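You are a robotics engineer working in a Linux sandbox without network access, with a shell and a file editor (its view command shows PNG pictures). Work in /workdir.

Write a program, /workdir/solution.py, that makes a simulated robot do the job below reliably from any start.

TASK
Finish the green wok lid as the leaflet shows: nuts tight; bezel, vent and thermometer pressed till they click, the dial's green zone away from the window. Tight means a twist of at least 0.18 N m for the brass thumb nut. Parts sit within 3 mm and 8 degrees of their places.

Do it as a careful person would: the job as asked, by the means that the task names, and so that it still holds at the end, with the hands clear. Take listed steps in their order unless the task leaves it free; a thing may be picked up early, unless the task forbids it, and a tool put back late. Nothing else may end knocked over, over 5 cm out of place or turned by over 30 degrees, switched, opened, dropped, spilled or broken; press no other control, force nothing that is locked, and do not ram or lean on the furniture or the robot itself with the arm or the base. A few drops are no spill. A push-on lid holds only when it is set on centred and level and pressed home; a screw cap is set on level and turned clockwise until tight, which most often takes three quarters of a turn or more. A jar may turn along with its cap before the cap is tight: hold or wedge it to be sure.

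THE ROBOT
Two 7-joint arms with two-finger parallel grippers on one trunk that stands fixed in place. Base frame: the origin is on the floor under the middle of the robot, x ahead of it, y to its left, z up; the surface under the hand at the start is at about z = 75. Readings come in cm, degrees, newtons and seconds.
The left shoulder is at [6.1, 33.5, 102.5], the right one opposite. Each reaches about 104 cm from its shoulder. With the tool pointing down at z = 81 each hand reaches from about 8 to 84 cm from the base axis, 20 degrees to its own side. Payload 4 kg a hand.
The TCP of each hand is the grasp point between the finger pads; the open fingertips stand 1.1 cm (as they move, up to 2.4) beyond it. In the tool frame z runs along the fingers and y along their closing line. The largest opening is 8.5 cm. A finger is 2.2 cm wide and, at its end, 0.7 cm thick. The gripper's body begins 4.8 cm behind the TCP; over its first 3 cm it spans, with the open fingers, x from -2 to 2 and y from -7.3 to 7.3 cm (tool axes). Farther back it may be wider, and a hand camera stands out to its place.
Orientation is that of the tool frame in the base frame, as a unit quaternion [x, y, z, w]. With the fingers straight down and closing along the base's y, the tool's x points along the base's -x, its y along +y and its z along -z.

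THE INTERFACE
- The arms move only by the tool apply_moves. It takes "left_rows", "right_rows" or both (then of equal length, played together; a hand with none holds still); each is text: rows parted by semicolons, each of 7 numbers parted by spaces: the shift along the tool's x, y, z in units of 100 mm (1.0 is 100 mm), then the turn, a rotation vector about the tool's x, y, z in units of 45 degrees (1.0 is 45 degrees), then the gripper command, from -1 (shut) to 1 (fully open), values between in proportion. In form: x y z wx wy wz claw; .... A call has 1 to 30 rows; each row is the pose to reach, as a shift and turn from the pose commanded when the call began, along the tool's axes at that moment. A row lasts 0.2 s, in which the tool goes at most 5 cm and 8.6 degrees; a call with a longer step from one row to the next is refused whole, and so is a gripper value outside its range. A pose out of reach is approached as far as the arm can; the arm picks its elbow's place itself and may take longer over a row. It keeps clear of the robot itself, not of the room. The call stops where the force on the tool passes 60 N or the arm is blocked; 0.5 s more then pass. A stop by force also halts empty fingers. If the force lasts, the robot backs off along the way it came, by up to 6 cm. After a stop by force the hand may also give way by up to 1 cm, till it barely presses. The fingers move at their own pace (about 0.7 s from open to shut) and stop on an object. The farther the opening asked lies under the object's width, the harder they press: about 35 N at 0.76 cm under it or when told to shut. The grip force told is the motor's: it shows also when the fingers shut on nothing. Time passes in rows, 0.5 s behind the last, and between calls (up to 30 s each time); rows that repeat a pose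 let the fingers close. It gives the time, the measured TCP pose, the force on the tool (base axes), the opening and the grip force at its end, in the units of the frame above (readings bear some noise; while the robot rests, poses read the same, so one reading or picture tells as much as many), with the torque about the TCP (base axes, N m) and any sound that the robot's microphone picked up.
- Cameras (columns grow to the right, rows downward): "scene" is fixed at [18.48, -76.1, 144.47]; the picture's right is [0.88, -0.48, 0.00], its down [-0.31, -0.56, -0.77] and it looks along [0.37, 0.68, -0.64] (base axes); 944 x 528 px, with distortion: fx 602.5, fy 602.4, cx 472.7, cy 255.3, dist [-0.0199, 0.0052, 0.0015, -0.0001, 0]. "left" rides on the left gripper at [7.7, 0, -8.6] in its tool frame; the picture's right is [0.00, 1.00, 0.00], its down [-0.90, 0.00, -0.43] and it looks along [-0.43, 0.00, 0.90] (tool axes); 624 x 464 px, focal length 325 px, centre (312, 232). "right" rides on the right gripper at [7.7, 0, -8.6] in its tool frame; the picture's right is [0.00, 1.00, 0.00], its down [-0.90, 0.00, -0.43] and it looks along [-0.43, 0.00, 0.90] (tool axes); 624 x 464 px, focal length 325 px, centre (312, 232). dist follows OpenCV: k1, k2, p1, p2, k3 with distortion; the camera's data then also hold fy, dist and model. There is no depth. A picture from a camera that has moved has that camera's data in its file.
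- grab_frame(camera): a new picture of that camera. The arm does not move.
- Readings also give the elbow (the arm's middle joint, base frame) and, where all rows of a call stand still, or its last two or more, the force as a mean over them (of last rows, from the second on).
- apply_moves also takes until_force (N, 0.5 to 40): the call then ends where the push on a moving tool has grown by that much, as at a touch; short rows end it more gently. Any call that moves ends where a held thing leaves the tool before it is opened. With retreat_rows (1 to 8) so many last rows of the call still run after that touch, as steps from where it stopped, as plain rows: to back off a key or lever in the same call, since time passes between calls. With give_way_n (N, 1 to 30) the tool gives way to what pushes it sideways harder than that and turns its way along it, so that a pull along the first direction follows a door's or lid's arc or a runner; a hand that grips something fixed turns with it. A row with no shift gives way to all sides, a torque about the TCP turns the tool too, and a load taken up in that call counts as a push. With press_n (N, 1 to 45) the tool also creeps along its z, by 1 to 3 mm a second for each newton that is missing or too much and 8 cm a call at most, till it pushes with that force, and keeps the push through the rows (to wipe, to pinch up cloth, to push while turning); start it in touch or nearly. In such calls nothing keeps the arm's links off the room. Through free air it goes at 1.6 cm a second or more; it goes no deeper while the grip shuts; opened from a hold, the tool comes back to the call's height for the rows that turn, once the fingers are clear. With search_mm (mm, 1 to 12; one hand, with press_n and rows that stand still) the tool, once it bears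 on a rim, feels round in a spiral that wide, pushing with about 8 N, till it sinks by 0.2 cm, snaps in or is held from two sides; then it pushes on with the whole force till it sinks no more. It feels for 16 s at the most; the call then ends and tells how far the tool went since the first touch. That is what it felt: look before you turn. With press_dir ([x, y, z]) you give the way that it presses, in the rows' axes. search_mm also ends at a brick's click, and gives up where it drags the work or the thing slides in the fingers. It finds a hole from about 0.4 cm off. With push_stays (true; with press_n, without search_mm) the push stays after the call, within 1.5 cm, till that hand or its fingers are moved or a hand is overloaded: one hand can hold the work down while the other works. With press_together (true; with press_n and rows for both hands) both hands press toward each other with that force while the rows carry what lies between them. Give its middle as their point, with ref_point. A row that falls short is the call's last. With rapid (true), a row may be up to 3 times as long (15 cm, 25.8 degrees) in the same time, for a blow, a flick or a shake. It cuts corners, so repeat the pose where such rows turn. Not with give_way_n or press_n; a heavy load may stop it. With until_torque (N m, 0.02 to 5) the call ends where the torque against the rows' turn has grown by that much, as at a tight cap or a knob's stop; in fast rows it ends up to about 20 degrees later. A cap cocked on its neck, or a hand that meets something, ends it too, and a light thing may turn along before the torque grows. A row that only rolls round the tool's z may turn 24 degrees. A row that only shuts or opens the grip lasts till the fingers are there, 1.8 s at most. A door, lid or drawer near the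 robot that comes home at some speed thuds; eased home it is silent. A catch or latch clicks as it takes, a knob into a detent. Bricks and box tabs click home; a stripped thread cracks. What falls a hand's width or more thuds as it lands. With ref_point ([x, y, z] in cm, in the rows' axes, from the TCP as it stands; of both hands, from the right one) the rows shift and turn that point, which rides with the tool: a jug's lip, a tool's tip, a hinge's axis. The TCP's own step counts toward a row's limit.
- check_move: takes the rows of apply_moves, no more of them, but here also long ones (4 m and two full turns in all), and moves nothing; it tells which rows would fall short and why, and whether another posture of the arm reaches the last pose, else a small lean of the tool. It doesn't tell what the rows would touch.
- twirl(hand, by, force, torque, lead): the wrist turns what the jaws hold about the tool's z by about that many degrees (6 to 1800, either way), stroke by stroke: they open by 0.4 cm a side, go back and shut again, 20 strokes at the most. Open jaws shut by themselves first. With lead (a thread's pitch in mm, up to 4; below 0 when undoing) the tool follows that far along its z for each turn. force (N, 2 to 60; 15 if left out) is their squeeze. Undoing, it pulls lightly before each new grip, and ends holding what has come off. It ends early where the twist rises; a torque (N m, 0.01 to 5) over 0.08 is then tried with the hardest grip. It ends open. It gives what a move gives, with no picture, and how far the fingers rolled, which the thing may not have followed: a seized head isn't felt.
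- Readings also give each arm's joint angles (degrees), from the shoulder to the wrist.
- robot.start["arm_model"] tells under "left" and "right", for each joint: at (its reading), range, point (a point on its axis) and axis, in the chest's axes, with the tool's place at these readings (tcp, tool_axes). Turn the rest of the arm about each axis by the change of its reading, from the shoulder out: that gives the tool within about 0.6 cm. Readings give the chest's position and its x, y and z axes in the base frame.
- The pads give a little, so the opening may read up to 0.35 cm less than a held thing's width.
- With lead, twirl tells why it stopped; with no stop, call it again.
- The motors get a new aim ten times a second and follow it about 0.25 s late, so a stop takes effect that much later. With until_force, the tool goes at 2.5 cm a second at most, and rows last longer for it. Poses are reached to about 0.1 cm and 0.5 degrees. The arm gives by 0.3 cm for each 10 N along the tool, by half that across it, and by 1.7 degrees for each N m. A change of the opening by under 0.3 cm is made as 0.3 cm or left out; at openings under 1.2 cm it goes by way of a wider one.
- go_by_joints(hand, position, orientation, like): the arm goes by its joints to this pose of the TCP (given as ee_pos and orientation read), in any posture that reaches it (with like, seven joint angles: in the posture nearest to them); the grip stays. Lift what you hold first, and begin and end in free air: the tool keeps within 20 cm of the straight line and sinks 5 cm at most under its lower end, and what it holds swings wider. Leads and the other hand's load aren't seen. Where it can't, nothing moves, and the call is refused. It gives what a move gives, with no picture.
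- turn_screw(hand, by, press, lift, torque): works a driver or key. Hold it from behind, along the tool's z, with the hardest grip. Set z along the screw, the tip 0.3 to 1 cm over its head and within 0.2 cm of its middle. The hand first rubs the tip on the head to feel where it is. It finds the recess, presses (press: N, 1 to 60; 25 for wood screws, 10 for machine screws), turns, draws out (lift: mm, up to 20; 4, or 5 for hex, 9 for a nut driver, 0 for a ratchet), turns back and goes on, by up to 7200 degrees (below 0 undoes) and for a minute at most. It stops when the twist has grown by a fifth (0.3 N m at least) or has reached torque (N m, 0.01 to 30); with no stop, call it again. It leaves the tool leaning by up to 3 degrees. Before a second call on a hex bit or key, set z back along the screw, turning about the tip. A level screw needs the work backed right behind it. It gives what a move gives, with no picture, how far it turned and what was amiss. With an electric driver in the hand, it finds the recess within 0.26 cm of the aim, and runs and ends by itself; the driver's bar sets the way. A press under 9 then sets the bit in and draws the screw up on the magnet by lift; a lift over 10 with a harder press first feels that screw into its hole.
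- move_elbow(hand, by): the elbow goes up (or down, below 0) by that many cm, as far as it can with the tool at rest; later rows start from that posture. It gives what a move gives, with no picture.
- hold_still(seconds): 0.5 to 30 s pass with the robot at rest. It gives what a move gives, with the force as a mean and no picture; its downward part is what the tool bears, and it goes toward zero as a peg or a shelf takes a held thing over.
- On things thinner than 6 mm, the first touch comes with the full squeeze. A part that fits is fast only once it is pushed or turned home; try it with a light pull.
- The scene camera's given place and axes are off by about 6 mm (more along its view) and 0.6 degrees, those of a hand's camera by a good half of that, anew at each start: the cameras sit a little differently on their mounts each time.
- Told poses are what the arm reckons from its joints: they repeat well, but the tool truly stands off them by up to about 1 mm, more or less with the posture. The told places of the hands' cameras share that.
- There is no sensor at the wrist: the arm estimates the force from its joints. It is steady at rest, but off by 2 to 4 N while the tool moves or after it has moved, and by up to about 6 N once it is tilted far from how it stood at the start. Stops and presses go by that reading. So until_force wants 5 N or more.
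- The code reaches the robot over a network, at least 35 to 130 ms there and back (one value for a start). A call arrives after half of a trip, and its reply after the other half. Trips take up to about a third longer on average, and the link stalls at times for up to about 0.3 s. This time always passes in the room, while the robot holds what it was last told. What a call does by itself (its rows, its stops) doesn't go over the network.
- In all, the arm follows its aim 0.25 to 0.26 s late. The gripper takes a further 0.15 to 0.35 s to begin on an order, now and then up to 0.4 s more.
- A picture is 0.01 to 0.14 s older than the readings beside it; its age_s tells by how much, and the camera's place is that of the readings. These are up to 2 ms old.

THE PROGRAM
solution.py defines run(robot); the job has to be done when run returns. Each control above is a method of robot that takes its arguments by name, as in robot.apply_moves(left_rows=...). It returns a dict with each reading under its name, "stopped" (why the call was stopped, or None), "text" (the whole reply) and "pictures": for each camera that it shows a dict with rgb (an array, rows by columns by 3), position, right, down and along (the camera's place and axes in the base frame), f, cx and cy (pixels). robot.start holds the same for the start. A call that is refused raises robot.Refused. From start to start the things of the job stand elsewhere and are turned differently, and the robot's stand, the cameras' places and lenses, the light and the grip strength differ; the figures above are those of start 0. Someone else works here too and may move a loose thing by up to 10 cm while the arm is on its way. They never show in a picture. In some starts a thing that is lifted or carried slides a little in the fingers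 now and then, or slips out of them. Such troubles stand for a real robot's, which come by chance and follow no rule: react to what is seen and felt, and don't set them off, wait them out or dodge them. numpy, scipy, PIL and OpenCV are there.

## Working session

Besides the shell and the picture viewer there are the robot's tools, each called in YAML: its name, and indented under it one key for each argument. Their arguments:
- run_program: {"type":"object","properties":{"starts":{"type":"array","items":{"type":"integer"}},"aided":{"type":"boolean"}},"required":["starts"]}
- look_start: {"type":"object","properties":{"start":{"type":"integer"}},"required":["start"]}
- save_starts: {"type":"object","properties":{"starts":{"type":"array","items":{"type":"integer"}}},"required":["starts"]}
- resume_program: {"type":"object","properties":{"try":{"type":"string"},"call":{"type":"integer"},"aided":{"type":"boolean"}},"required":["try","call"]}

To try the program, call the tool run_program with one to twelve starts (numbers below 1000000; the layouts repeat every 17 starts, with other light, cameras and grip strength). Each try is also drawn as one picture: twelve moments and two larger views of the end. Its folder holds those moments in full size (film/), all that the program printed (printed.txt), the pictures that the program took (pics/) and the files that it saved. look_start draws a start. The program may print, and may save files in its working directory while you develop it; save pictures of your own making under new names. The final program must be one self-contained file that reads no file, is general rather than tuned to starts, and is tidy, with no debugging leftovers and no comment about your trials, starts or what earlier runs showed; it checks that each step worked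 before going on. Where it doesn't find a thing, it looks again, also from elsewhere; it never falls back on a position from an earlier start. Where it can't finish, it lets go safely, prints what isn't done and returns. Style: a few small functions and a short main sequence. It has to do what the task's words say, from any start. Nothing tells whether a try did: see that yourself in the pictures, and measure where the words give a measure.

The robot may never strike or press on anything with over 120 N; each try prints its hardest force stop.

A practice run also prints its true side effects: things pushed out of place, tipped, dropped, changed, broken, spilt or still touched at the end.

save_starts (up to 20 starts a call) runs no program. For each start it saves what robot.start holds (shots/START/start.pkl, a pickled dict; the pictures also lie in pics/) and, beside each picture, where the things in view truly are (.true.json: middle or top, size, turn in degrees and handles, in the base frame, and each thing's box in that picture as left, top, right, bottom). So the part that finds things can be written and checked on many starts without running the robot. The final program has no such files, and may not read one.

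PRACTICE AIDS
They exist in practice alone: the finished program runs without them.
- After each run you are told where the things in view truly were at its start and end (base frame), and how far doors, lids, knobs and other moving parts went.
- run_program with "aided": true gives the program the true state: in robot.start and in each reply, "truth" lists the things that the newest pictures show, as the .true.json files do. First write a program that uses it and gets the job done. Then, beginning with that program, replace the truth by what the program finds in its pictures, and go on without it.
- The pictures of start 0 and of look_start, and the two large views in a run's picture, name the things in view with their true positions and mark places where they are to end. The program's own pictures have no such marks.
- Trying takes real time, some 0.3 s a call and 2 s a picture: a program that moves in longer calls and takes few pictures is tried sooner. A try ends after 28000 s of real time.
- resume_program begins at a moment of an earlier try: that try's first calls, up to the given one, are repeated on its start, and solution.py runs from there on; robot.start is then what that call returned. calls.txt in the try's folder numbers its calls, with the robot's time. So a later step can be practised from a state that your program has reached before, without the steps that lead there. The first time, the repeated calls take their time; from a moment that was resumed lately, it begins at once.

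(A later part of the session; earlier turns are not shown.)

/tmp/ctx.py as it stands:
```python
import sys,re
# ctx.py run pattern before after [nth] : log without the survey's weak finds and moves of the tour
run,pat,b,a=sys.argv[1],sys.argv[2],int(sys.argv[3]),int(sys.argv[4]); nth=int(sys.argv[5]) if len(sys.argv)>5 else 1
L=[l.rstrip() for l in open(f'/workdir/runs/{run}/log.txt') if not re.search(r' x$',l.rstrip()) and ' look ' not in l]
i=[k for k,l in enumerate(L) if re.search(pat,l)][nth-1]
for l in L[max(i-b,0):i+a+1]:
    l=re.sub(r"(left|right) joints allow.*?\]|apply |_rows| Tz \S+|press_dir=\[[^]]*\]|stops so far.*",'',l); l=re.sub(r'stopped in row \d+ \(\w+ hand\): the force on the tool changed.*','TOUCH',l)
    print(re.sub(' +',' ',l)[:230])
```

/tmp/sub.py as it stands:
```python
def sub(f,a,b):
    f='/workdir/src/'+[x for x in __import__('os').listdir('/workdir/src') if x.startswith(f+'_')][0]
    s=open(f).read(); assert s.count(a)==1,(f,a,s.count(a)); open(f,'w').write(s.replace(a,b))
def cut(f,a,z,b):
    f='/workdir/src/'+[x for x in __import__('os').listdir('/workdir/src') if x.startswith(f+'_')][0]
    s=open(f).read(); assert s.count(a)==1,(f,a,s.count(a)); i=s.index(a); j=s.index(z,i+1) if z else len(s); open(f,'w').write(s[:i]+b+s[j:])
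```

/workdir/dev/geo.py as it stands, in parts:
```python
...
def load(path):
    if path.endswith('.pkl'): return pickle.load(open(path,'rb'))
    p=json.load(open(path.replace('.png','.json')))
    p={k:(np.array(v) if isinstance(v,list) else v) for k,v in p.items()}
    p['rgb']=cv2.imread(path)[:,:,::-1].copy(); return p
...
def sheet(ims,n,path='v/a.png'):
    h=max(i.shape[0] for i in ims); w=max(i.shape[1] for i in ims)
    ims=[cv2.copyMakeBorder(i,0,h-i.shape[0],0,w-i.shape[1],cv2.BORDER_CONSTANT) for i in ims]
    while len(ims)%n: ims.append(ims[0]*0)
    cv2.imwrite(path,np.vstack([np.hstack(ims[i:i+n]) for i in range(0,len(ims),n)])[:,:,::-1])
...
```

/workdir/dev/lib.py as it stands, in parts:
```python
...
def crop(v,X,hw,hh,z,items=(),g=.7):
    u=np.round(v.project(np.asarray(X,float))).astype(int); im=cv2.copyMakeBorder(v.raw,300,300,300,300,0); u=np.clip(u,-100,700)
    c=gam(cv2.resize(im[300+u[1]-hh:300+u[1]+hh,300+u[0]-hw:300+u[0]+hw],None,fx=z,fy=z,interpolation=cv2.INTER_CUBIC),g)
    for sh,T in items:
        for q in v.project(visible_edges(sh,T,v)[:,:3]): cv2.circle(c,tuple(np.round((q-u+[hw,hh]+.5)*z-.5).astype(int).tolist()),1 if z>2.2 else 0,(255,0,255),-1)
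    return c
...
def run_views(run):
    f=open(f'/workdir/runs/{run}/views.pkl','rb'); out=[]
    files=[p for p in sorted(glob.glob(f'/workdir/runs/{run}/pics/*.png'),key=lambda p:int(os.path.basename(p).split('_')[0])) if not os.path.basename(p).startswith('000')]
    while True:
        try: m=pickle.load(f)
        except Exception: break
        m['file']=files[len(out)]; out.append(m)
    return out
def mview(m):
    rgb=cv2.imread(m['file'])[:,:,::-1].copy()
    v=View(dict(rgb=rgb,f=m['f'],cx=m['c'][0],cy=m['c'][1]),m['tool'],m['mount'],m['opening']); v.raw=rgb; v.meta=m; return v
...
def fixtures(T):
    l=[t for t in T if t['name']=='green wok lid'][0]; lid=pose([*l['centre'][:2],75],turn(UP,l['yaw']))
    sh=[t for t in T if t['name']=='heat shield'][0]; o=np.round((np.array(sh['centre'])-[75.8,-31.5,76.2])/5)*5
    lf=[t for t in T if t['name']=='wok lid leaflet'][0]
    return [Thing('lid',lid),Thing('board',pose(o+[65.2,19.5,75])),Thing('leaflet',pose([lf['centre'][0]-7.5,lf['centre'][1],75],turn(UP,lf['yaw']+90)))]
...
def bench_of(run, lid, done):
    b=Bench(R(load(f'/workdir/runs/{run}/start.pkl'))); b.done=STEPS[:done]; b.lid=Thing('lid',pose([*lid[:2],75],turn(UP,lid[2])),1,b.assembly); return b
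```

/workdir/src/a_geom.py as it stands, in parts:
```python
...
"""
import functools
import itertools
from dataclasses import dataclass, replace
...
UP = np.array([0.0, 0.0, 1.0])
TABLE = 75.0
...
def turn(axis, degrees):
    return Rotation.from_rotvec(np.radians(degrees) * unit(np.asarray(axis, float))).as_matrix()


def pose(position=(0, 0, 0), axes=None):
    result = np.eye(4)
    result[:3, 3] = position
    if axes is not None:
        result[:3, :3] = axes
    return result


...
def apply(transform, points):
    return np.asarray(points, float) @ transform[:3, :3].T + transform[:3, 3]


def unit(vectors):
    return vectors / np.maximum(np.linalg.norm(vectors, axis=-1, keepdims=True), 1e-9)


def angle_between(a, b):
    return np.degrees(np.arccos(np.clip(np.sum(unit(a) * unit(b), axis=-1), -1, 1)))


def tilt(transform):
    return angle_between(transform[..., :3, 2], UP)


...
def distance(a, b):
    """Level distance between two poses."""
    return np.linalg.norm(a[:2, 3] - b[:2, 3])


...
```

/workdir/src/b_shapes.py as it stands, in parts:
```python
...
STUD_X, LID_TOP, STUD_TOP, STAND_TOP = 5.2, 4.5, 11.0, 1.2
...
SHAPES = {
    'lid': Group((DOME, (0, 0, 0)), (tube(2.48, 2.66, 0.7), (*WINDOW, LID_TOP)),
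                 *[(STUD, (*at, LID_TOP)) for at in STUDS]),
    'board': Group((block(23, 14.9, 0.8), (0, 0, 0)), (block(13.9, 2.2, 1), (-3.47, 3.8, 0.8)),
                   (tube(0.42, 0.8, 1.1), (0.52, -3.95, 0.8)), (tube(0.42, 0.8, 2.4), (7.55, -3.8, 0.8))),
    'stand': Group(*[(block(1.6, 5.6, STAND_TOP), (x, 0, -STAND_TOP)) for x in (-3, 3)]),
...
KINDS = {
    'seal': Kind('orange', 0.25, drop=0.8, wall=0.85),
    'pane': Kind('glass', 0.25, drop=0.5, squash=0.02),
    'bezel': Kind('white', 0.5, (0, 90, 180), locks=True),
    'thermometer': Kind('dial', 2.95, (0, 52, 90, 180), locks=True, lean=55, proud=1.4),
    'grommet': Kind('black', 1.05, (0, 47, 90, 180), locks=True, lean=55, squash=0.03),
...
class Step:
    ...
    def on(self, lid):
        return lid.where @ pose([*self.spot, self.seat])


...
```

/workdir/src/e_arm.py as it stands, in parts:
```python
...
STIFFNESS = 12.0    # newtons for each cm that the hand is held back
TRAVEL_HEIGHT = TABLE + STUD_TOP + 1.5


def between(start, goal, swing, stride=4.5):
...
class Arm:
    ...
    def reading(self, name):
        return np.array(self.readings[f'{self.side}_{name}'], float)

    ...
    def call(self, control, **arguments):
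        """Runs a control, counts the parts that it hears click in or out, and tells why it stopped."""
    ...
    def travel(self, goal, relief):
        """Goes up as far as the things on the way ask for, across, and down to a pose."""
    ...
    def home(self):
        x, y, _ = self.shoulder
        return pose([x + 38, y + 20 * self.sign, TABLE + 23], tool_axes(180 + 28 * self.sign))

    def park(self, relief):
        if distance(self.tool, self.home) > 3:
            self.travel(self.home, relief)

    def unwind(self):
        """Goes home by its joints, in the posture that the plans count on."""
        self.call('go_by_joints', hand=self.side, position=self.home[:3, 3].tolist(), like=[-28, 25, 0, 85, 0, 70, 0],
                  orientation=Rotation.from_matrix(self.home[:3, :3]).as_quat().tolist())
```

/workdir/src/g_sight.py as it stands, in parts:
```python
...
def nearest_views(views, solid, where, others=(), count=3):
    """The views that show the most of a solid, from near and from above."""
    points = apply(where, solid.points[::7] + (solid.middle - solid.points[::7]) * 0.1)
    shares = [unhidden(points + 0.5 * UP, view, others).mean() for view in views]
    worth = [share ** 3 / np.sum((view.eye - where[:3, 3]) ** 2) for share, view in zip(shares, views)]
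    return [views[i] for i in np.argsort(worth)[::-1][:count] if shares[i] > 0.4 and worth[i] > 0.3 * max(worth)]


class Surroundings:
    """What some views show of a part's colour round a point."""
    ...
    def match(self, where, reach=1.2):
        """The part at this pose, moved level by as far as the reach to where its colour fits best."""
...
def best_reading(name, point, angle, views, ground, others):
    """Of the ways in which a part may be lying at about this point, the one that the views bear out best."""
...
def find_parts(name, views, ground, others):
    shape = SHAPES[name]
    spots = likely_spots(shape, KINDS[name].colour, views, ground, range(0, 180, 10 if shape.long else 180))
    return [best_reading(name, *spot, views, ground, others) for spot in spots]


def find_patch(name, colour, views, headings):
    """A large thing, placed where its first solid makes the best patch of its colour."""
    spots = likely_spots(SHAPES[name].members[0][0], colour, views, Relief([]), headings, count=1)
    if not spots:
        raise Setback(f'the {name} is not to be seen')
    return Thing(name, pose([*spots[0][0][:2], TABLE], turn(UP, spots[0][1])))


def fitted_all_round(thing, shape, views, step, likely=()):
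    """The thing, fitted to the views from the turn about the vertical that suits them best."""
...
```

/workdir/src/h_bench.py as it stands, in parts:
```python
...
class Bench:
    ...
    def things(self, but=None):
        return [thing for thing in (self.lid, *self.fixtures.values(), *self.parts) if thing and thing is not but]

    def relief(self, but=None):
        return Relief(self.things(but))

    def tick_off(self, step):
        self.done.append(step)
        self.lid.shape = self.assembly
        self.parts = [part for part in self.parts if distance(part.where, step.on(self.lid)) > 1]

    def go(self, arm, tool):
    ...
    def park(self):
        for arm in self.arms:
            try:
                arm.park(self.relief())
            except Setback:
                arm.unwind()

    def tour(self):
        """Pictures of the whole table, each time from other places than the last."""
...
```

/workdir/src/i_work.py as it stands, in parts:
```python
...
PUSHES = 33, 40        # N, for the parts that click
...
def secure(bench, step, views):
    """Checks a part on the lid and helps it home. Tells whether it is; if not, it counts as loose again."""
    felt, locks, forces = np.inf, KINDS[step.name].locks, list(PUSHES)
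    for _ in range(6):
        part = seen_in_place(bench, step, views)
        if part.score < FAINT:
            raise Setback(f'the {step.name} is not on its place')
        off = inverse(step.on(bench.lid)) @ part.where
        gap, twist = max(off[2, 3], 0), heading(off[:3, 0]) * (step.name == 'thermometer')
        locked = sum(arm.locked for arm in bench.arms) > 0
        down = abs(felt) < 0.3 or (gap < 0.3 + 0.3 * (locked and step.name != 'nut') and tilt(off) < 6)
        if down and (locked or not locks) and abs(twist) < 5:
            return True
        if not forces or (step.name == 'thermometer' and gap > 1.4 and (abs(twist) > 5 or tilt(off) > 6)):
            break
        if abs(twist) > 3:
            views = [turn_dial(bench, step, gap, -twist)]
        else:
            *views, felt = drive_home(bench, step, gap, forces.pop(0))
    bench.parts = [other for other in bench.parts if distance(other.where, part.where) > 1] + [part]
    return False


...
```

```bash
cd /workdir; cat > /tmp/sw.py <<'E'
exec(open('dev/lib.py').read())
import re
def fk(m,q):
    T=np.eye(4); pts=[]
    for p,a,at,v in zip(m['point'],m['axis'],m['at'],q):
        pts.append(apply(T,p)); T=T@pose(p)@pose(axes=turn(a,v-at))@pose(-np.array(p))
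    return np.array(pts)
for pat in sys.argv[1:]:
    S=[]
    for f in sorted(glob.glob(f'runs/{pat}*/log.txt')):
        st=load(f[:-7]+'start.pkl'); row=[]
        for l in open(f):
            m=re.search(r'(left|right)_rows=(\d+) \[([^\]]*)\].* q \[([^\]]*)\]',l)
            if m and int(m[2])>7:
                P=fk(st['arm_model'][m[1]],np.array(m[4].split(),float)); w=unit(P[5]-P[1]); e=P[3]-P[1]; e-=w*(e@w); u=unit(UP-w*w[2])
                sw=angle_between(e,u)*np.sign(np.cross(u,e)@w)*(1 if m[1]=='left' else -1); row.append((sw,np.linalg.norm(e)*u[2]-e[2],'out of reach' in l))
        row=np.array(row); S.append(row); print(f[5:16],np.percentile(row[:,0],[0,10,50,90,100]).round(0),'sunk',np.percentile(row[:,1],[50,90,100]).round(1),'at failure',row[row[:,2]>0,0].round(0)[:6])
E
python3 /tmp/sw.py 016 017
```

```text
016_start51 [-56. -22.  -7.   2.  17.] sunk [0.2 1.  5.2] at failure []
016_start52 [-39. -32. -14.  -5.  11.] sunk [0.6 2.5 5.1] at failure []
016_start53 [-77. -28. -16.  -8.  -4.] sunk [ 0.8  2.3 12.8] at failure []
016_start56 [-52. -35. -11.   1.   7.] sunk [0.4 2.9 6. ] at failure []
016_start58 [-34. -27. -11.   2.   8.] sunk [0.3 2.2 3.3] at failure []
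016_start59 [-45. -32. -19.  -9.  -4.] sunk [1.1 2.6 5.5] at failure []
016_start61 [-33. -22.  -9.   0.   5.] sunk [0.3 1.4 2.3] at failure []
016_start62 [-75. -29. -10.   4.  12.] sunk [ 0.3  2.1 12.7] at failure []
016_start63 [-45. -26. -10.   5.  11.] sunk [0.3 2.  4.5] at failure []
016_start64 [-49. -37. -14.  -5.   6.] sunk [0.6 3.2 3.8] at failure []
016_start65 [-39. -30. -12.  -1.  11.] sunk [0.5 1.5 4.4] at failure []
016_start66 [-36. -25. -11.  -0.   6.] sunk [0.4 1.6 3.3] at failure []
017_start68 [-100.  -26.  -10.   28.  112.] sunk [ 0.6  5.5 37.7] at failure [112. 104. 103.]
017_start69 [-62. -51. -23. -11.  -3.] sunk [ 1.6  7.5 10.4] at failure []
017_start70 [-69. -48. -12.   2.  10.] sunk [ 0.4  5.8 11.5] at failure []
017_start72 [-73. -32. -16.  -5.  31.] sunk [ 0.8  2.8 15.3] at failure [31.]
017_start73 [-75. -36.  -7.  64.  77.] sunk [ 2.4 12.3 18.2] at failure [-60. -60. -28. -28. -32. -32.]
017_start75 [-61. -36. -21.  -7.  19.] sunk [ 1.4  3.9 10.1] at failure []
017_start77 [-47. -34. -19.  77. 105.] sunk [ 2.3 16.5 23.3] at failure [104. 105. 104. 102. 103. 104.]
017_start78 [-61. -36. -23.  -4.  10.] sunk [ 1.5  3.6 10.8] at failure []
017_start79 [-70. -34. -16.  -6.   7.] sunk [0.7 3.2 9.3] at failure []
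017_start81 [-88. -38. -26. -11.  -4.] sunk [ 2.   4.5 12.7] at failure []
017_start82 [-74. -31. -16.  -4.   9.] sunk [0.8 2.3 9.8] at failure []
017_start84 [-84. -35. -22.  -4.   6.] sunk [ 1.4  3.5 24.5] at failure []
```

```bash
cd /workdir; for r in 70 75 78; do python3 /tmp/ctx.py 017_start$r "SETBACK thermometer the thermometer is not where" 16 0 | grep -v "^ #"; grep -B12 -m1 "thermometer is not where" runs/017_start$r/log.txt | grep look; done; for r in 69 82; do python3 /tmp/ctx.py 017_start$r "SETBACK bezel the bezel is not where" 18 0 | grep -v "^ #"; grep -B12 -m1 "bezel is not where it seem" runs/017_start$r/log.txt | grep look; done
```

```text
held thermometer met 0.81 best 0 0.00 moved [-0.11 0.01 0.11] [-0.04 0.05 -0.05] w 3.97
route table cost 5.2 drop 0.00 lean 40
held thermometer met 0.68 best 0 0.00 moved [-0.02 -0. 0.04] [0.15 0.17 0.12] w 3.97
scrutinised thermometer 0.81 [40.54 -4.75 76.98] ax[-53.05 21.66] h-112.0 tilt 90 False
SETBACK thermometer the thermometer is not where it seemed to be
  #165 look right v59
  #171 look right v60
  #173 look right v61
sighted 1.50 [ 0.11 -0.05 -0.01] [63.33 15.19 78.57] ax[ 0.04 -0.01] h-0.0
held thermometer met 0.69 best 0 0.00 moved [-0.11 -0. 0.16] [-0.05 -0.12 -0.08] w 3.96
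route table cost 4.5 drop 0.00 lean 40
held thermometer met 0.51 best 0 0.00 moved [-0.01 -0. 0.05] [-0.04 0.21 -0.04] w 3.96
scrutinised thermometer 0.62 [ 42.79 -21.23 77.01] ax[-57.27 1.79] h-91.8 tilt 90 False
SETBACK thermometer the thermometer is not where it seemed to be
  #401 look right v166
  #407 look right v167
  #409 look right v168
held thermometer met 0.48 best 0 0.00 moved [-0.03 0. -0.07] [ 0.05 0.66 -0.07] w 3.96
route table cost 11.8 drop 0.07 lean 59
held thermometer met 0.49 best 0 0.00 moved [ 0. -0. 0.09] [ 0.02 -1. 0. ] w 3.96
scrutinised thermometer 0.74 [40. 9.97 77.02] ax[-49.42 29. ] h-120.4 tilt 90 False
SETBACK thermometer the thermometer is not where it seemed to be
  #213 look right v75
  #220 look right v76
  #222 look right v77
sighted 1.60 [ 0.04 0. -0.1 ] [69.86 5.34 76.57] ax[-0.42 11.1 ] h0.3
held bezel met 0.59 best 0 0.00 moved [ 0.02 -0.02 -0.03] [-0.01 -0.61 -0.02] w 5.92
route table cost 4.5 drop 0.00 lean 39
held bezel met 0.30 best 0 0.46 moved [-0.14 0.01 0.2 ] [-0.24 -2.34 -0.3 ] w 5.84
scrutinised bezel 0.66 [51.27 30. 78.01] ax[-57.25 -2.47] h-87.5 tilt 90 False
SETBACK bezel the bezel is not where it seemed to be
  #127 look left v44
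  #133 look left v45
  #135 look left v46
sighted 1.56 [-0.03 0. -0.18] [63.81 11.15 76.74] ax[ 0.3 13.51] h-0.0
held bezel met 0.54 best 0 0.00 moved [ 0.06 0.01 -0.02] [-0.15 0.02 -0.18] w 5.96
route table cost 4.7 drop 0.00 lean 40
held bezel met 0.52 best 0 0.00 moved [-0.04 -0.01 0.05] [-0.1 -0.25 -0.12] w 5.96
scrutinised bezel 0.77 [40.43 18.11 77.97] ax[-57.3 -0.23] h-89.8 tilt 90 False
SETBACK bezel the bezel is not where it seemed to be
  #134 look left v48
  #140 look left v49
  #142 look left v50
```

```bash
cd /workdir; cat > /tmp/c1.py <<'E'
exec(open('dev/lib.py').read())
cases=[('017_start70',(60,61,64,67),(38.9,-4.1,77)),('017_start75',(167,168,173,174),(41,-21.1,77)),('017_start78',(76,77,78,79),(38.4,10.8,77)),('017_start69',(45,46,47,48),(51.3,30,78)),('017_start82',(49,50,51,52),(39.9,18.1,78))]
out=[]
for run,idx,X in cases:
    M=run_views(run)
    for i in idx: out.append(crop(mview(M[i]),X,75,50,2))
sheet(out,4)
E
python3 /tmp/c1.py
```

```text
(no output)
```

View /workdir/v/a.png

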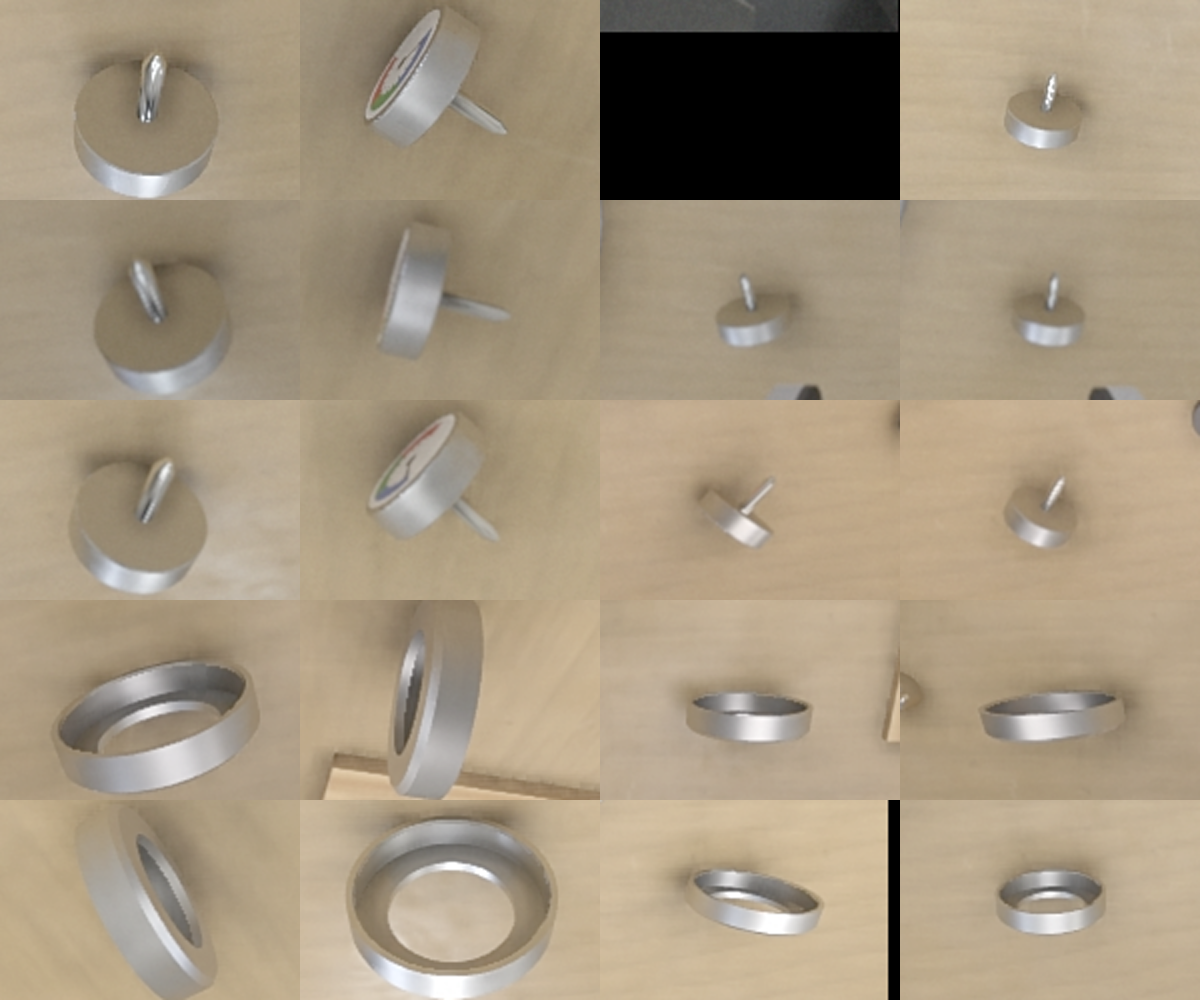

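```bash
cd /workdir; python3 - <<'E'
exec(open('/tmp/sub.py').read())
sub('a',"import functools\n","import contextlib\nimport functools\n")
sub('e',"TRAVEL_HEIGHT = TABLE + STUD_TOP + 1.5\n","TRAVEL_HEIGHT = TABLE + STUD_TOP + 1.5\nHOME_JOINTS = [-32, 20, -5, 94, 2, 66, 0]\n")
cut('e',"    def park(self, relief):",None,'''    def park(self, relief):
        """Goes home, and there into the posture that the plans count on."""
        if distance(self.tool, self.home) > 3:
            with contextlib.suppress(Setback):
                self.travel(self.home, relief)
        if distance(self.tool, self.home) > 3 or np.abs(self.reading('joint angles') - HOME_JOINTS).max() > 45:
            self.go_home_by_joints()

    def go_home_by_joints(self):
        self.call('go_by_joints', hand=self.side, position=self.home[:3, 3].tolist(), like=HOME_JOINTS,
                  orientation=Rotation.from_matrix(self.home[:3, :3]).as_quat().tolist())
''')
sub('h',"""            try:
                arm.park(self.relief())
            except Setback:
                arm.unwind()
""","""            arm.park(self.relief())
""")
sub('i',"arm.unwind()","arm.go_home_by_joints()")
sub('h',"""        self.parts = [part for part in self.parts if distance(part.where, step.on(self.lid)) > 1]
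""","""
    def forget_at(self, step):
        \"\"\"What is on a step's place no longer counts as a loose part.\"\"\"
        self.parts = [part for part in self.parts if distance(part.where, step.on(self.lid)) > 1.4]
""")
sub('i',"""    felt, locks, forces = np.inf, KINDS[step.name].locks, list(PUSHES)
""","""    felt, locks, forces = np.inf, KINDS[step.name].locks, list(PUSHES)
    bench.forget_at(step)
""")
sub('i',"    bench.parts = [other for other in bench.parts if distance(other.where, part.where) > 1] + [part]\n","    bench.parts.append(part)\n")
E
cat > /tmp/t2.py <<'E'
exec(open('dev/lib.py').read())
cases=[('017_start70','thermometer',(60,61),62,(38.9,-4.1,77),(67.2,2.7,-85),3),('017_start75','thermometer',(167,168),169,(41,-21.1,77),(49.2,.8,92),3),('017_start78','thermometer',(76,77),78,(38.4,10.8,77),(60.8,-12,180),3),('017_start69','bezel',(45,46),47,(51.3,30,78),(60.4,-10,-89),2),('017_start82','bezel',(49,50),51,(39.9,18.1,78),(65.3,-6,-90),2)]
for run,name,idx,s0,X,lid,done in cases:
    M=run_views(run); b=bench_of(run,lid,done); X=np.array(X,float)
    V=[mview(M[i]) for i in range(s0,s0+8)]
    b.fixtures.update(board=fitted_all_round(find_patch('board','pine',V,range(0,180,10)),SHAPES['board'],V,180),leaflet=find_patch('leaflet','print',V,range(-10,11,2)))
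    def show(p,views):
        vs=nearest_views(views,p.shape,p.where,b.things()); c=Surroundings(name,p.middle,vs,b.things()).match(p.where,0).score if vs else 0
        return '%.2f(c%.2f t%.0f d%.1f)'%(p.score,c,tilt(p.where),np.linalg.norm((p.middle-X)[:2]))
    views=[mview(M[i]) for i in idx]
    print(run,name,'close',show(best_reading(name,X,0,views,b.ground,b.things()),views),'single',[show(best_reading(name,X,0,[v],b.ground,b.things()),[v]) for v in views],'far',show(best_reading(name,X,0,V,b.ground,b.things()),V))
    print('    survey',[show(p,V) for p in sorted(find_parts(name,V,b.ground,b.things()),key=lambda p:-p.score)[:5]])
E
python3 /tmp/t2.py
```

```text
017_start70 thermometer close 0.80(c0.46 t90 d0.8) single ['0.54(c0.25 t90 d1.0)', '1.08(c0.70 t90 d0.8)'] far 0.57(c0.35 t90 d1.2)
    survey ['0.80(c0.57 t180 d39.0)', '0.79(c0.52 t180 d43.3)', '0.68(c0.42 t180 d28.1)', '0.59(c0.41 t180 d48.5)', '0.56(c0.46 t0 d39.3)']
017_start75 thermometer close 0.69(c0.41 t90 d0.8) single ['0.44(c0.18 t90 d1.0)', '0.87(c0.68 t90 d0.8)'] far 0.57(c0.41 t90 d1.1)
    survey ['0.91(c0.58 t180 d34.8)', '0.82(c0.56 t180 d34.7)', '0.58(c0.52 t52 d41.3)', '0.54(c0.31 t90 d32.8)', '0.54(c0.42 t180 d13.7)']
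017_start78 thermometer close 0.73(c0.40 t90 d0.8) single ['0.00(c0.07 t0 d0.0)', '0.90(c0.67 t90 d0.7)'] far 0.60(c0.41 t90 d1.1)
    survey ['0.89(c0.57 t180 d61.7)', '0.84(c0.50 t180 d53.2)', '0.64(c0.41 t180 d62.3)', '0.60(c0.42 t180 d45.1)', '0.58(c0.32 t90 d55.7)']
017_start69 bezel close 0.66(c0.46 t90 d0.9) single ['0.63(c0.47 t90 d0.9)', '0.68(c0.46 t90 d0.9)'] far 0.75(c0.52 t90 d0.9)
    survey ['0.49(c0.27 t0 d40.2)', '0.43(c0.28 t90 d39.3)', '0.22(c0.23 t90 d49.6)']
017_start82 bezel close 0.71(c0.41 t90 d0.2) single ['0.65(c0.50 t90 d0.2)', '0.70(c0.32 t90 d0.3)'] far 0.75(c0.45 t90 d0.5)
    survey ['0.49(c0.23 t0 d31.3)', '0.00(c0.00 t0 d47.8)', '0.00(c0.00 t0 d64.8)', '0.00(c0.00 t0 d52.2)']
```

```bash
cd /workdir; python3 /tmp/ctx.py 017_start69 "fetch post" 0 125 | grep -v "^ #" | cut -c1-170 | head -40;  python3 /tmp/ctx.py 017_start69 "fetch post" 0 28 | grep "^ #" | cut -c1-170
```

```text
===== fetch post right cost 58.0 from [ 55.04 -42.67 74.99] ax[-0. 0.] h0.0 held [-0. -0. 4.34] ax[ 0. -0.] h-110.0 leans 0 0
sighted 1.44 [ 0.05 0. -0. ] [ 55.08 -42.67 74.99] ax[-0. -0.] h0.0
held post met 0.46 best 0 0.00 moved [-0.03 -0. 0.05] [-0.11 -0.13 -0. ] w 1.89
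route table cost 8.0 drop 0.00 lean 0
held post met 0.49 best 0 0.00 moved [-0. 0. 0.02] [ 0.02 0.06 -0. ] w 1.89
scrutinised post 1.49 [41.01 2.41 74.99] ax[ 0.01 -0. ] h0.0 tilt 0 True
===== fetch post left cost 58.0 from [41.01 2.41 74.99] ax[ 0.01 -0. ] h0.0 held [ 0. -0. 3.59] ax[0. 0.] h-140.0 leans 0 0
sighted 1.44 [ 0.03 0.04 -0. ] [41.04 2.45 74.99] ax[ 0. -0.01] h-0.0
held post met 0.46 best 0 0.00 moved [-0. -0.01 0.02] [ 0.05 -0.62 0. ] w 1.89
route table cost 8.0 drop 0.00 lean 1
held post met 0.47 best 0 0.00 moved [-0. -0. 0.] [0.01 0.08 0. ] w 1.89
scrutinised post 1.48 [38.03 -7.54 75.03] ax[-0.01 -0. ] h-0.0 tilt 0 True
===== fetch post left cost 58.0 from [38.03 -7.54 75.03] ax[-0.01 -0. ] h-0.0 held [0. 0. 4.34] ax[-0. 0.] h-150.0 leans 0 0
sighted 1.40 [-0. -0.01 0. ] [38.03 -7.55 75.03] ax[-0.02 -0. ] h-0.0
held post met 0.46 best 0 0.00 moved [-0.05 -0.01 0.03] [ 0.04 -0.37 0. ] w 1.85
route table cost 8.0 drop 0.00 lean 0
held post met 0.43 best 0 0.00 moved [-0.01 -0. 0.01] [0.05 0.08 0. ] w 1.85
scrutinised post 1.52 [37.94 -7.48 75.03] ax[-0. -0.] h-0.0 tilt 0 True
===== fetch post left cost 58.0 from [37.94 -7.48 75.03] ax[-0. -0.] h-0.0 held [0. 0. 4.34] ax[-0. -0.] h-150.0 leans 0 0
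sighted 1.42 [ 0.02 0.02 -0. ] [37.96 -7.46 75.03] ax[-0.01 -0. ] h-0.0
held post met 0.48 best 0 0.00 moved [-0.01 -0. 0.07] [-0.05 -0.28 -0. ] w 1.85
route table cost 8.0 drop 0.00 lean 0
held post met 0.47 best 0 0.00 moved [-0.01 -0. 0.02] [-0.03 0.19 -0. ] w 1.85
scrutinised post 1.50 [37.95 -7.51 75.05] ax[-0.01 0. ] h0.0 tilt 0 True
===== fetch post left cost 58.0 from [37.95 -7.51 75.05] ax[-0.01 0. ] h0.0 held [0. 0. 4.34] ax[0. 0.] h-110.0 leans 0 0
sighted 1.42 [-0. -0. -0.] [37.95 -7.51 75.05] ax[-0.01 -0.01] h0.0
held post met 0.41 best 0 0.40 moved [-0.1 0. 0.11] [-0.1 -0.78 -0. ] w 1.75
route table cost 8.0 drop 0.00 lean 1
held post met 0.45 best 0 0.00 moved [-0.02 -0. 0.04] [-0.07 0.24 -0. ] w 1.75
scrutinised post 1.51 [37.96 -7.58 75.06] ax[-0.01 0. ] h0.0 tilt 0 True
===== fetch post left cost 58.0 from [37.96 -7.58 75.06] ax[-0.01 0. ] h0.0 held [-0. 0. 4.34] ax[-0. -0.] h-10.0 leans 0 0
sighted 1.52 [ 0. -0.01 0. ] [37.96 -7.59 75.06] ax[ 0. -0.] h-0.0
held post met 0.53 best 0 0.00 moved [-0.05 -0.01 0.06] [ 0.08 -0.53 0. ] w 1.85
route table cost 8.0 drop 0.00 lean 1
held post met 0.54 best 0 0.00 moved [-0. -0. -0.] [ 0.08 -0.1 0. ] w 1.85
scrutinised post 1.48 [41.05 2.44 75.04] ax[-0. -0.01] h-0.0 tilt 0 True
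===== fetch post left cost 58.0 from [41.05 2.44 75.04] ax[-0. -0.01] h-0.0 held [0. 0. 4.34] ax[-0. -0.] h-140.0 leans 0 0
sighted 1.40 [ 0.02 -0.01 -0. ] [41.07 2.43 75.04] ax[-0.01 -0.01] h-0.0
held post met 0.43 best 0 0.00 moved [-0.03 -0.01 0.08] [ 0.03 -0.24 0. ] w 1.75
route table cost 8.0 drop 0.00 lean 0
 #375 t916 right=25 [ 55.1 -42.59 83.73] F [ 1. -0. -1.] w2.80/0 q [ -17 39 -10 92 8 49 -106] | 
 #377 t917 right=4 [ 55.1 -42.68 81.4 ] F [ 0. 0. -0.] w2.80/0 q [ -17 41 -9 93 8 46 -106] | 
 #378 t919 right=7 until_force=7 [ 55.12 -42.68 79.31] F [1. 2. 1.] w2.80/0 q [ -17 44 -10 94 10 44 -107] | 
 #379 t921 right=1 [ 55.12 -42.68 79.33] F [1. 2. 1.] w1.89/33 q [ -17 44 -10 94 10 44 -107] | 
 #380 t922 right=3 [ 55.11 -42.66 83.33] F [ 2. -1. -1.] w1.89/34 q [ -18 40 -10 92 9 49 -106] | 
 #382 t927 right=20 [41. 2.43 82.5 ] F [0. 0. 0.] w1.89/34 q [ 29 42 -26 93 23 49 -114] | 
 #384 t928 right=4 [41.03 2.45 80.39] F [0. 0. 0.] w1.89/34 q [ 30 45 -24 94 24 47 -115] | 
 #385 t930 right=9 until_force=7 [40.99 2.43 79.33] F [-0. -1. 3.] w1.89/34 q [ 31 46 -24 94 24 46 -115] | 
 #386 t932 right=1 [40.98 2.42 79.33] F [ 0. -0. -1.] w2.76/0 q [ 31 46 -24 94 24 46 -115] | 
 #387 t933 right=3 [41. 2.45 83.15] F [-0. -1. -1.] w2.76/0 q [ 30 42 -25 92 22 50 -113] | 
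 #388 t964 right=10 [41.47 2.36 84.55] F [ 0. -0. -0.] w8.50/0 q [ 25 43 -34 91 28 55 -83] | 
 #390 t970 right=22 [39.85 6.32 83.6 ] F [0. 1. 0.] w8.50/0 q [ 38 63 -50 67 54 94 16] | 
 #392 t1005 right=23 [ 43.88 -53.48 98.02] F [-1. 0. -1.] w8.50/0 q [-57 26 -42 93 18 68 -16] | 
 #393 t1012 left=27 [40.93 2.37 83.18] F [0. 1. 1.] w2.76/0 q [ 4 56 -67 99 57 66 52] | 
 #395 t1013 left=4 [41.06 2.48 80.58] F [-2. 2. -0.] w2.76/0 q [ 5 59 -65 100 60 64 50] | 
 #396 t1015 left=7 until_force=7 [41.07 2.48 78.56] F [-1. 0. -1.] w2.76/0 q [ 6 60 -63 100 61 62 49] | 
 #397 t1016 left=1 [41.07 2.48 78.55] F [-1. 0. -1.] w1.89/34 q [ 6 60 -63 100 61 62 49] | 
 #398 t1018 left=3 [41.11 2.53 82.58] F [-1. 1. -1.] w1.89/34 q [ 4 57 -66 99 57 66 52] | 
 #400 t1021 left=11 [38.05 -7.53 81.6 ] F [-1. 1. -1.] w1.89/34 q [ 19 62 -65 88 58 69 56] | 
```

```bash
cd /workdir; python3 /tmp/ctx.py 017_start69 "fetch post" 60 0 | grep -v "^ #" | cut -c1-170 | tail -32
```

```text
 shield 1.83 [ 70.77 -36.47 76.19] ax[-0. 0.] h90.0 sure
 nut 1.64 [ 51.05 -30.98 74.99] ax[0. 0.] h-0.0 sure
 post 1.51 [ 55.05 -42.67 74.99] ax[0.01 0. ] h-0.0 sure
 post 1.50 [ 46.05 -42.76 74.99] ax[ 0.01 -0. ] h0.0 sure
 bar 1.49 [ 61.65 -33.84 75. ] ax[-0. -0.01] h99.3 sure
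 nut 1.46 [ 71.89 -47.82 75. ] ax[-0. 0.] h0.0 sure
lid met 0.43 [60.58 -9.83 75.02] ax[-0.14 0.24] h-88.9
in place? met 0.74 colour 0.92 [-0.05 -0.01 -0.03] ax[-0.45 0.69] h0.0 24 [0.74 0.6 0.37 0.35 0.19 0.16 0.16 0.15]
lid met 0.43 [60.57 -9.84 75.03] ax[-0.06 0.29] h-88.9
in place? met 0.74 colour 0.93 [-0.06 -0.01 -0.04] ax[-0.37 0.63] h0.0 24 [0.74 0.53 0.36 0.32 0.17 0.17 0.15 0.15]
DONE washer
===== fetch shield right cost 6.4 from [ 70.77 -36.47 76.19] ax[-0. 0.] h90.0 held [0. 0. 2.42] ax[ 9.95 -0. ] h-0.0 leans 10 10
sighted 1.80 [ 0. -0.02 -0.02] [ 70.77 -36.49 76.17] ax[ 0. -0.03] h89.9
held shield met 0.52 best 0 0.00 moved [ 0.03 -0. 0.05] [-0.16 -1.1 -0.03] w 3.39
route seat cost 7.3 drop 0.53 lean 11
held shield met 0.54 best 0 0.00 moved [ 0.01 0. -0.01] [0.39 0.13 0.18] w 3.39
lid met 0.30 [60.56 -9.84 75.23] ax[0.3 0.35] h-88.2
TESTDROP shield
SETBACK shield the shield was let fall for the test
survey lid 0.50 [60.61 -9.73 74.99] ax[ 0.01 -0. ] h-89.2 board 0.62 [60.26 14.54 74.99] ax[-0. -0.] h0.0
 nut 1.62 [ 71.87 -47.87 75. ] ax[-0. -0.] h-0.0 sure
 nut 1.55 [ 51.04 -30.97 74.98] ax[0.01 0. ] h0.0 sure
 bar 1.54 [ 61.67 -33.83 74.97] ax[ 0.01 -0.01] h99.2 sure
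 post 1.53 [ 46.04 -42.77 75. ] ax[0. 0.] h-0.0 sure
 post 1.51 [ 55.04 -42.67 74.99] ax[-0. 0.] h0.0 sure
 shield 0.88 [61.47 -8.79 85.99] ax[ 0. -0.01] h90.7
lid met 0.46 [60.56 -9.83 75.06] ax[0.02 0.24] h-88.8
in place? met 0.75 colour 0.96 [-0.07 -0.02 -0.08] ax[ 0.18 -0.29] h0.1 21 [0.75 0.68 0.41 0.32 0.15 0.09 0.11 0.12]
lid met 0.47 [60.56 -9.84 75.06] ax[0.03 0.27] h-88.8
in place? met 0.75 colour 0.96 [-0.07 -0.02 -0.08] ax[ 0.21 -0.31] h0.1 21 [0.75 0.68 0.42 0.32 0.14 0.09 0.11 0.12]
DONE shield
===== fetch post right cost 58.0 from [ 55.04 -42.67 74.99] ax[-0. 0.] h0.0 held [-0. -0. 4.34] ax[ 0. -0.] h-110.0 leans 0 0
```

```bash
cd /workdir; python3 /tmp/ctx.py 017_start81 "TESTDROP washer" 8 75 | cut -c1-170 | grep -v -E "w8.5[0-9]"; python3 /tmp/ctx.py 017_start77 "TESTDROP washer" 3 60 | cut -c1-170 | grep -v -E "w8.5[0-9]"; for r in 77 81; do python3 - <<E
exec(open('dev/lib.py').read())
M=run_views('017_start$r')
seen=set()
for i,m in enumerate(M[-60:]):
    for t in m['truth']:
        if 'washer' in t['name']: seen.add((tuple(t['centre']),t['tilt']))
print(len(M),seen)
E
done
```

```text
 #519 t1405 right=4 [ 76.81 -24.11 79.65] F [1. 0. 1.] w3.59/0 q [ -7 75 -62 46 68 77 116] | 
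 #520 t1406 right=3 [ 76.8 -24.23 79.65] F [ 1. -0. 1.] w3.59/0 q [ -7 75 -62 46 68 77 116] | 
 #521 t1408 right=7 until_force=7 [ 76.83 -24.26 77.67] F [1. 0. 2.] w3.59/0 q [ -7 76 -61 46 69 75 115] | 
 #522 t1410 right=1 [ 76.79 -24.17 77.67] F [1. 0. 2.] w2.39/20 q [ -7 76 -61 46 69 75 115] | 
 #523 t1411 right=3 [ 76.76 -24.17 81.6 ] F [ 2. -0. 1.] w2.39/20 q [ -7 74 -63 45 68 79 117] | 
held washer met 0.66 best 0 0.00 moved [ 0.01 -0.01 -0.04] [-0.08 -0.86 0.01] w 2.39
route seat cost 1.3 drop 0.04 lean 9
 #525 t1416 right=15 [ 60.53 -11.05 92.13] F [2. 0. 1.] w3.19/0 q [ 0 57 -64 67 58 86 72] | 
TESTDROP washer
SETBACK washer the washer was let fall for the test
 #526 t1421 right=25 [ 43.66 -53.4 98.07] F [ 2. -1. 2.] w3.19/0 q [-59 26 -45 94 20 68 -18] | 
 #527 t1424 left=8 [ 50.01 37.94 101. ] F [ 3. -1. 1.] w8.47/0 q [-44 32 -61 87 28 78 -19] | 
 #529 t1426 left=10 [ 50. 10.05 101.04] F [ 3. -0. 2.] w8.47/0 q [ -2 37 -55 76 30 82 -51] | 
 #531 t1429 left=8 [ 68.01 16.13 101. ] F [ 3. -2. -0.] w8.47/0 q [ -7 40 -49 75 48 60 -48] | 
 #533 t1432 left=9 [ 67.91 39.95 101.03] F [ 1. -1. 1.] w8.47/0 q [-39 39 -56 80 42 54 -22] | 
 #535 t1434 left=10 [44.14 53.49 98.11] F [ 1. -2. 1.] w8.47/0 q [-64 30 -54 93 26 70 -24] | 
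 #536 t1436 right=8 [ 49.98 -37.99 101.01] F [ 1. -0. 3.] w8.47/0 q [-40 29 -52 87 23 76 -14] | 
 #538 t1440 right=10 [ 50.02 -9.99 101.05] F [2. 0. 2.] w8.47/0 q [ 0 35 -49 76 26 80 -48] | 
 #540 t1442 right=8 [ 68.07 -16.04 101.06] F [ 2. -0. 2.] w8.47/0 q [ -4 37 -42 75 42 57 -44] | 
 #542 t1445 right=9 [ 67.98 -39.99 101.05] F [2. 0. 2.] w8.47/0 q [-36 36 -49 80 35 51 -18] | 
survey lid 0.57 [60.34 -5.88 75. ] ax[ 0. -0.] h-90.1 board 0.58 [60.23 19.58 75. ] ax[-0.01 -0.01] h-0.2
 shield 1.74 [ 70.82 -31.5 76.21] ax[0. 0.01] h90.0 sure
 nut 1.57 [ 55.08 -26.56 74.98] ax[0. 0.] h-0.0 sure
 bar 1.55 [ 62.01 -34.9 75.01] ax[-0.01 0.01] h73.6 sure
 post 1.53 [ 54.1 -45.68 75.01] ax[-0. 0.] h0.0 sure
 post 1.36 [38.73 -4.08 74.93] ax[0.01 0. ] h-0.0 sure
 nut 1.29 [ 41.7 -23.53 74.97] ax[ 0. -0.] h0.0 sure
 #544 t1466 right=12 [ 60.89 -11.16 88.23] F [ 1. -1. 1.] w8.47/0 q [ 4 52 -38 66 31 72 -56] | 
 #546 t1470 right=20 [59.28 -7.18 87.35] F [ 2. -1. 2.] w8.47/0 q [ 20 62 -48 58 60 94 43] | 
lid met 0.54 [60.37 -5.93 75.13] ax[0.18 0.42] h-89.9
in place? met 0.16 colour -0.01 [0.11 0.02 1.45] ax[-10.63 0.52] h0.1 216 [0.13 0.12 0.12 0.14 0.13 0.13 0.12 0.11]
SETBACK washer the washer is not to be seen
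 #548 t1481 right=22 [ 43.67 -53.47 98.21] F [0. 0. 1.] w8.47/0 q [-56 25 -40 94 17 68 -16] | 
 #549 t1483 left=7 [ 46.98 44.01 100.95] F [ 2. -0. 2.] w8.47/0 q [-55 30 -62 91 27 76 -11] | 
 #551 t1486 left=11 [ 47.04 15.91 101.02] F [2. 0. 1.] w8.47/0 q [-14 31 -58 87 27 77 -47] | 
 #553 t1488 left=8 [ 65.03 22.03 100.93] F [ 2. -2. 1.] w8.47/0 q [-18 35 -52 85 46 55 -45] | 
 #555 t1491 left=9 [ 65.04 46.01 101.06] F [ 2. -2. 1.] w8.47/0 q [-50 39 -60 83 40 53 -15] | 
 #557 t1494 left=9 [44.01 53.52 97.93] F [ 3. -1. 2.] w8.47/0 q [-64 30 -55 93 26 70 -24] | 
 #558 t1496 right=7 [ 46.97 -43.95 100.93] F [ 2. -0. 1.] w8.47/0 q [-47 25 -47 91 19 73 -3] | 
 #560 t1498 right=10 [ 47.01 -16. 101.1 ] F [ 1. -1. 2.] w8.47/0 q [ -8 28 -48 87 20 75 -41] | 
 #562 t1501 right=8 [ 64.98 -21.98 101.07] F [3. 1. 1.] w8.47/0 q [-12 31 -42 85 38 51 -40] | 
 #564 t1504 right=10 [ 65.03 -46.02 100.92] F [ 3. -0. 1.] w8.47/0 q [-46 34 -50 84 31 49 -9] | 
survey lid 0.55 [60.33 -5.85 74.98] ax[0.01 0.02] h-89.9 board 0.56 [60.28 19.57 75. ] ax[-0.01 -0. ] h-0.3
 shield 1.79 [ 70.83 -31.5 76.19] ax[-0. 0.01] h90.1 sure
 nut 1.57 [ 41.65 -23.55 74.98] ax[-0. -0.] h-0.0 sure
 post 1.55 [ 54.07 -45.7 74.99] ax[0.01 0.01] h-0.0 sure
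 nut 1.51 [ 55.05 -26.55 74.97] ax[-0. -0.] h-0.0 sure
 post 1.41 [38.71 -4.01 74.96] ax[0.01 0. ] h0.0 sure
 bar 1.41 [ 62.04 -34.9 75. ] ax[0. 0.01] h73.5 sure
 washer 0.86 [ 65.72 -10.33 81.97] ax[-2.09 57.26] h-177.9
 #566 t1524 right=13 [ 60.79 -11.07 88.49] F [ 2. -1. 2.] w8.47/0 q [ 5 51 -36 66 28 72 -55] | 
 #568 t1529 right=20 [59.28 -7.21 87.47] F [ 2. -2. 1.] w8.47/0 q [ 21 61 -44 58 57 92 44] | 
lid met 0.53 [60.38 -5.97 75.14] ax[0.09 0.53] h-89.9
in place? met 0.15 colour 0.00 [-0.02 0.11 -0.02] ax[ 0.14 -10.19] h0.0 216 [0.14 0.14 0.13 0.13 0.11 0.12 0.13 0.09]
 #570 t1540 right=29 [ 65.75 -13.99 89.42] F [ 2. 0. -0.] w8.47/0 q [ -12 55 -41 65 9 62 -106] | 
 #572 t1545 right=20 [66.17 -9.65 90.52] F [2. 1. 1.] w8.47/0 q [ 6 60 -48 47 41 85 -9] | 
scrutinised washer 0.70 [65.69 -9.42 80.88] ax[0. 0.] h-0.0 tilt 0 False
SETBACK washer the washer is not where it seemed to be
 #574 t1550 right=16 [ 43.73 -53.5 97.92] F [ 2. -0. 0.] w8.47/0 q [-61 27 -48 94 21 69 -20] | 
 #575 t1553 left=9 [ 45.98 30.97 101.08] F [ 4. -1. 2.] w8.47/0 q [-41 27 -65 95 25 75 -28] | 
 #577 t1556 left=10 [ 46.07 3.03 100.96] F [3. 0. 1.] w8.47/0 q [ 7 38 -56 75 31 82 -61] | 
 #579 t1558 left=8 [ 64. 9.13 101.03] F [ 2. -1. 2.] w8.47/0 q [ 2 38 -48 77 49 62 -57] | 
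 #581 t1561 left=9 [ 63.92 32.97 100.98] F [ 2. -1. 2.] w8.47/0 q [-36 33 -57 90 43 50 -33] | 
 #583 t1564 left=11 [43.92 53.42 98.11] F [ 3. -1. -0.] w8.47/0 q [-64 30 -56 93 26 71 -25] | 
 #584 t1566 right=9 [ 45.93 -30.88 100.95] F [ 2. -0. 1.] w8.47/0 q [-37 24 -58 95 21 73 -24] | 
 #586 t1569 right=10 [ 45.99 -3.03 101.05] F [2. 0. 0.] w8.47/0 q [ 10 36 -50 75 27 81 -58] | 
 #588 t1571 right=8 [ 64.05 -9.14 100.98] F [4. 0. 1.] w8.47/0 q [ 4 37 -43 77 46 60 -56] | 
 #590 t1574 right=9 [ 63.99 -32.97 101.1 ] F [3. 1. 0.] w8.47/0 q [-33 31 -52 90 38 49 -29] | 
survey lid 0.57 [60.39 -5.85 74.99] ax[ 0.01 -0.01] h-90.1 board 0.53 [60.26 19.59 75. ] ax[-0.01 -0. ] h-0.2
 shield 1.64 [ 70.87 -31.52 76.2 ] ax[-0. 0.02] h90.1 sure
 bar 1.64 [ 62.08 -34.9 75. ] ax[-0. -0.] h73.4 sure
 post 1.50 [ 54.14 -45.65 75. ] ax[-0. 0.] h0.0 sure
 nut 1.45 [ 55.08 -26.52 75. ] ax[-0. -0.01] h-0.0 sure
 post 1.42 [38.75 -4.06 74.96] ax[ 0. -0.] h0.0 sure
 nut 1.38 [ 41.68 -23.51 74.99] ax[0. 0.] h-0.0 sure
 washer 0.92 [50.56 44.63 76.29] ax[56.7 8.29] h98.3
 #592 t1592 right=10 [ 60.78 -11.15 88.29] F [2. 0. 1.] w8.47/0 q [ 4 52 -40 66 33 72 -57] | 
 #594 t1597 right=20 [59.4 -7.19 87.46] F [ 4. -2. 2.] w8.47/0 q [ 20 62 -49 57 60 94 44] | 
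lid met 0.52 [60.38 -5.95 75.16] ax[0.21 0.43] h-89.9
in place? met 0.18 colour 0.00 [-0. -0.07 -0.11] ax[ 0.65 11.21] h0.0 216 [0.15 0.14 0.13 0.13 0.11 0.1 0.1 0.1 ]
 #596 t1607 right=22 [ 43.6 -53.47 97.94] F [ 2. -0. 1.] w8.47/0 q [-58 26 -43 94 19 68 -17] | 
 #597 t1610 left=11 [54.89 43.55 83.79] F [4. 1. 2.] w8.47/0 q [-26 64 -48 62 43 96 -3] | 
 #599 t1615 left=22 [50.86 45.15 84.77] F [ 2. -2. 2.] w8.47/0 q [ -32 37 -25 99 20 49 -107] | 
scrutinised washer 0.58 [51.5 44.16 76.28] ax[-48.54 -30.45] h-57.9 tilt 90 False
held washer met 0.48 best 0 0.00 moved [-0.03 -0. 0.04] [-0.04 0.2 -0. ] w 2.33
lid met 0.58 [62.41 -6.26 75.03] ax[0.17 0.12] h-93.5
 #493 t1336 right=5 [ 62.07 -11.49 89.89] F [-0. -1. 2.] w3.17/0 q [ 51 67 85 67 112 -94 -127] | 
TESTDROP washer
SETBACK washer the washer was let fall for the test
 #494 t1340 right=15 [ 43.73 -53.53 97.81] F [-1. -1. 0.] w3.17/0 q [ 20 54 101 97 127 -95 -126] | 
survey lid 0.57 [62.37 -6.26 75. ] ax[ 0.01 -0. ] h-94.4 board 0.65 [60.35 19.53 75. ] ax[-0.01 -0. ] h-0.1
 shield 1.67 [ 70.76 -31.54 76.2 ] ax[-0. 0.01] h90.1 sure
 bar 1.58 [ 63.82 -30.58 75. ] ax[0. 0.03] h73.6 sure
 nut 1.49 [ 47.14 -28.31 74.99] ax[ 0. -0.] h0.0 sure
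 nut 1.42 [ 59.29 -43.85 75. ] ax[ 0. -0.] h0.0 sure
 post 1.41 [41.52 -1.79 74.97] ax[0. 0.01] h-0.0 sure
 post 1.33 [ 36.54 -13.16 74.95] ax[0. 0.01] h-0.0 sure
lid met 0.46 [62.33 -6.25 75.06] ax[0.34 0.2 ] h-93.5
in place? met 0.20 colour 0.17 [-0.08 -0.1 5.15] ax[8.92 8.41] h-0.6 216 [0.1 0.09 0.08 0.1 0.1 0.1 0.09 0.09]
SETBACK washer the washer is not to be seen
survey lid 0.55 [62.39 -6.25 75. ] ax[0.03 0.01] h-93.8 board 0.71 [60.31 19.54 75. ] ax[-0.01 -0. ] h-0.0
 shield 1.70 [ 70.78 -31.51 76.21] ax[-0. 0.02] h90.3 sure
 bar 1.67 [ 63.82 -30.57 75.01] ax[0.01 0.03] h73.6 sure
 nut 1.54 [ 59.38 -43.87 75. ] ax[0. 0.] h0.0 sure
 nut 1.44 [ 47.18 -28.29 75. ] ax[0.01 0. ] h0.0 sure
 post 1.40 [ 36.59 -13.14 74.96] ax[0.01 0. ] h-0.0 sure
 post 1.40 [41.49 -1.83 74.96] ax[ 0.01 -0. ] h0.0 sure
SETBACK washer the right arm did not get through: it fell short
survey lid 0.55 [62.43 -6.31 74.99] ax[ 0.06 -0.01] h-93.6 board 0.70 [60.37 19.56 75. ] ax[-0.02 0. ] h-0.1
 shield 1.65 [ 70.81 -31.56 76.21] ax[0. 0.02] h90.1 sure
 nut 1.56 [ 47.2 -28.33 75. ] ax[ 0. -0.] h0.0 sure
 post 1.47 [41.55 -1.85 74.99] ax[0. 0.] h-0.0 sure
 nut 1.46 [ 59.4 -43.89 75. ] ax[-0. 0.01] h0.0 sure
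 post 1.44 [ 36.57 -13.2 74.96] ax[0. 0.01] h-0.0 sure
266 {((62.2, -11.5, 85.9), 36), ((62.8, -1.0, 79.9), 0)}
265 {((60.4, -0.7, 79.9), 0), ((60.4, -10.8, 85.9), 48)}
```

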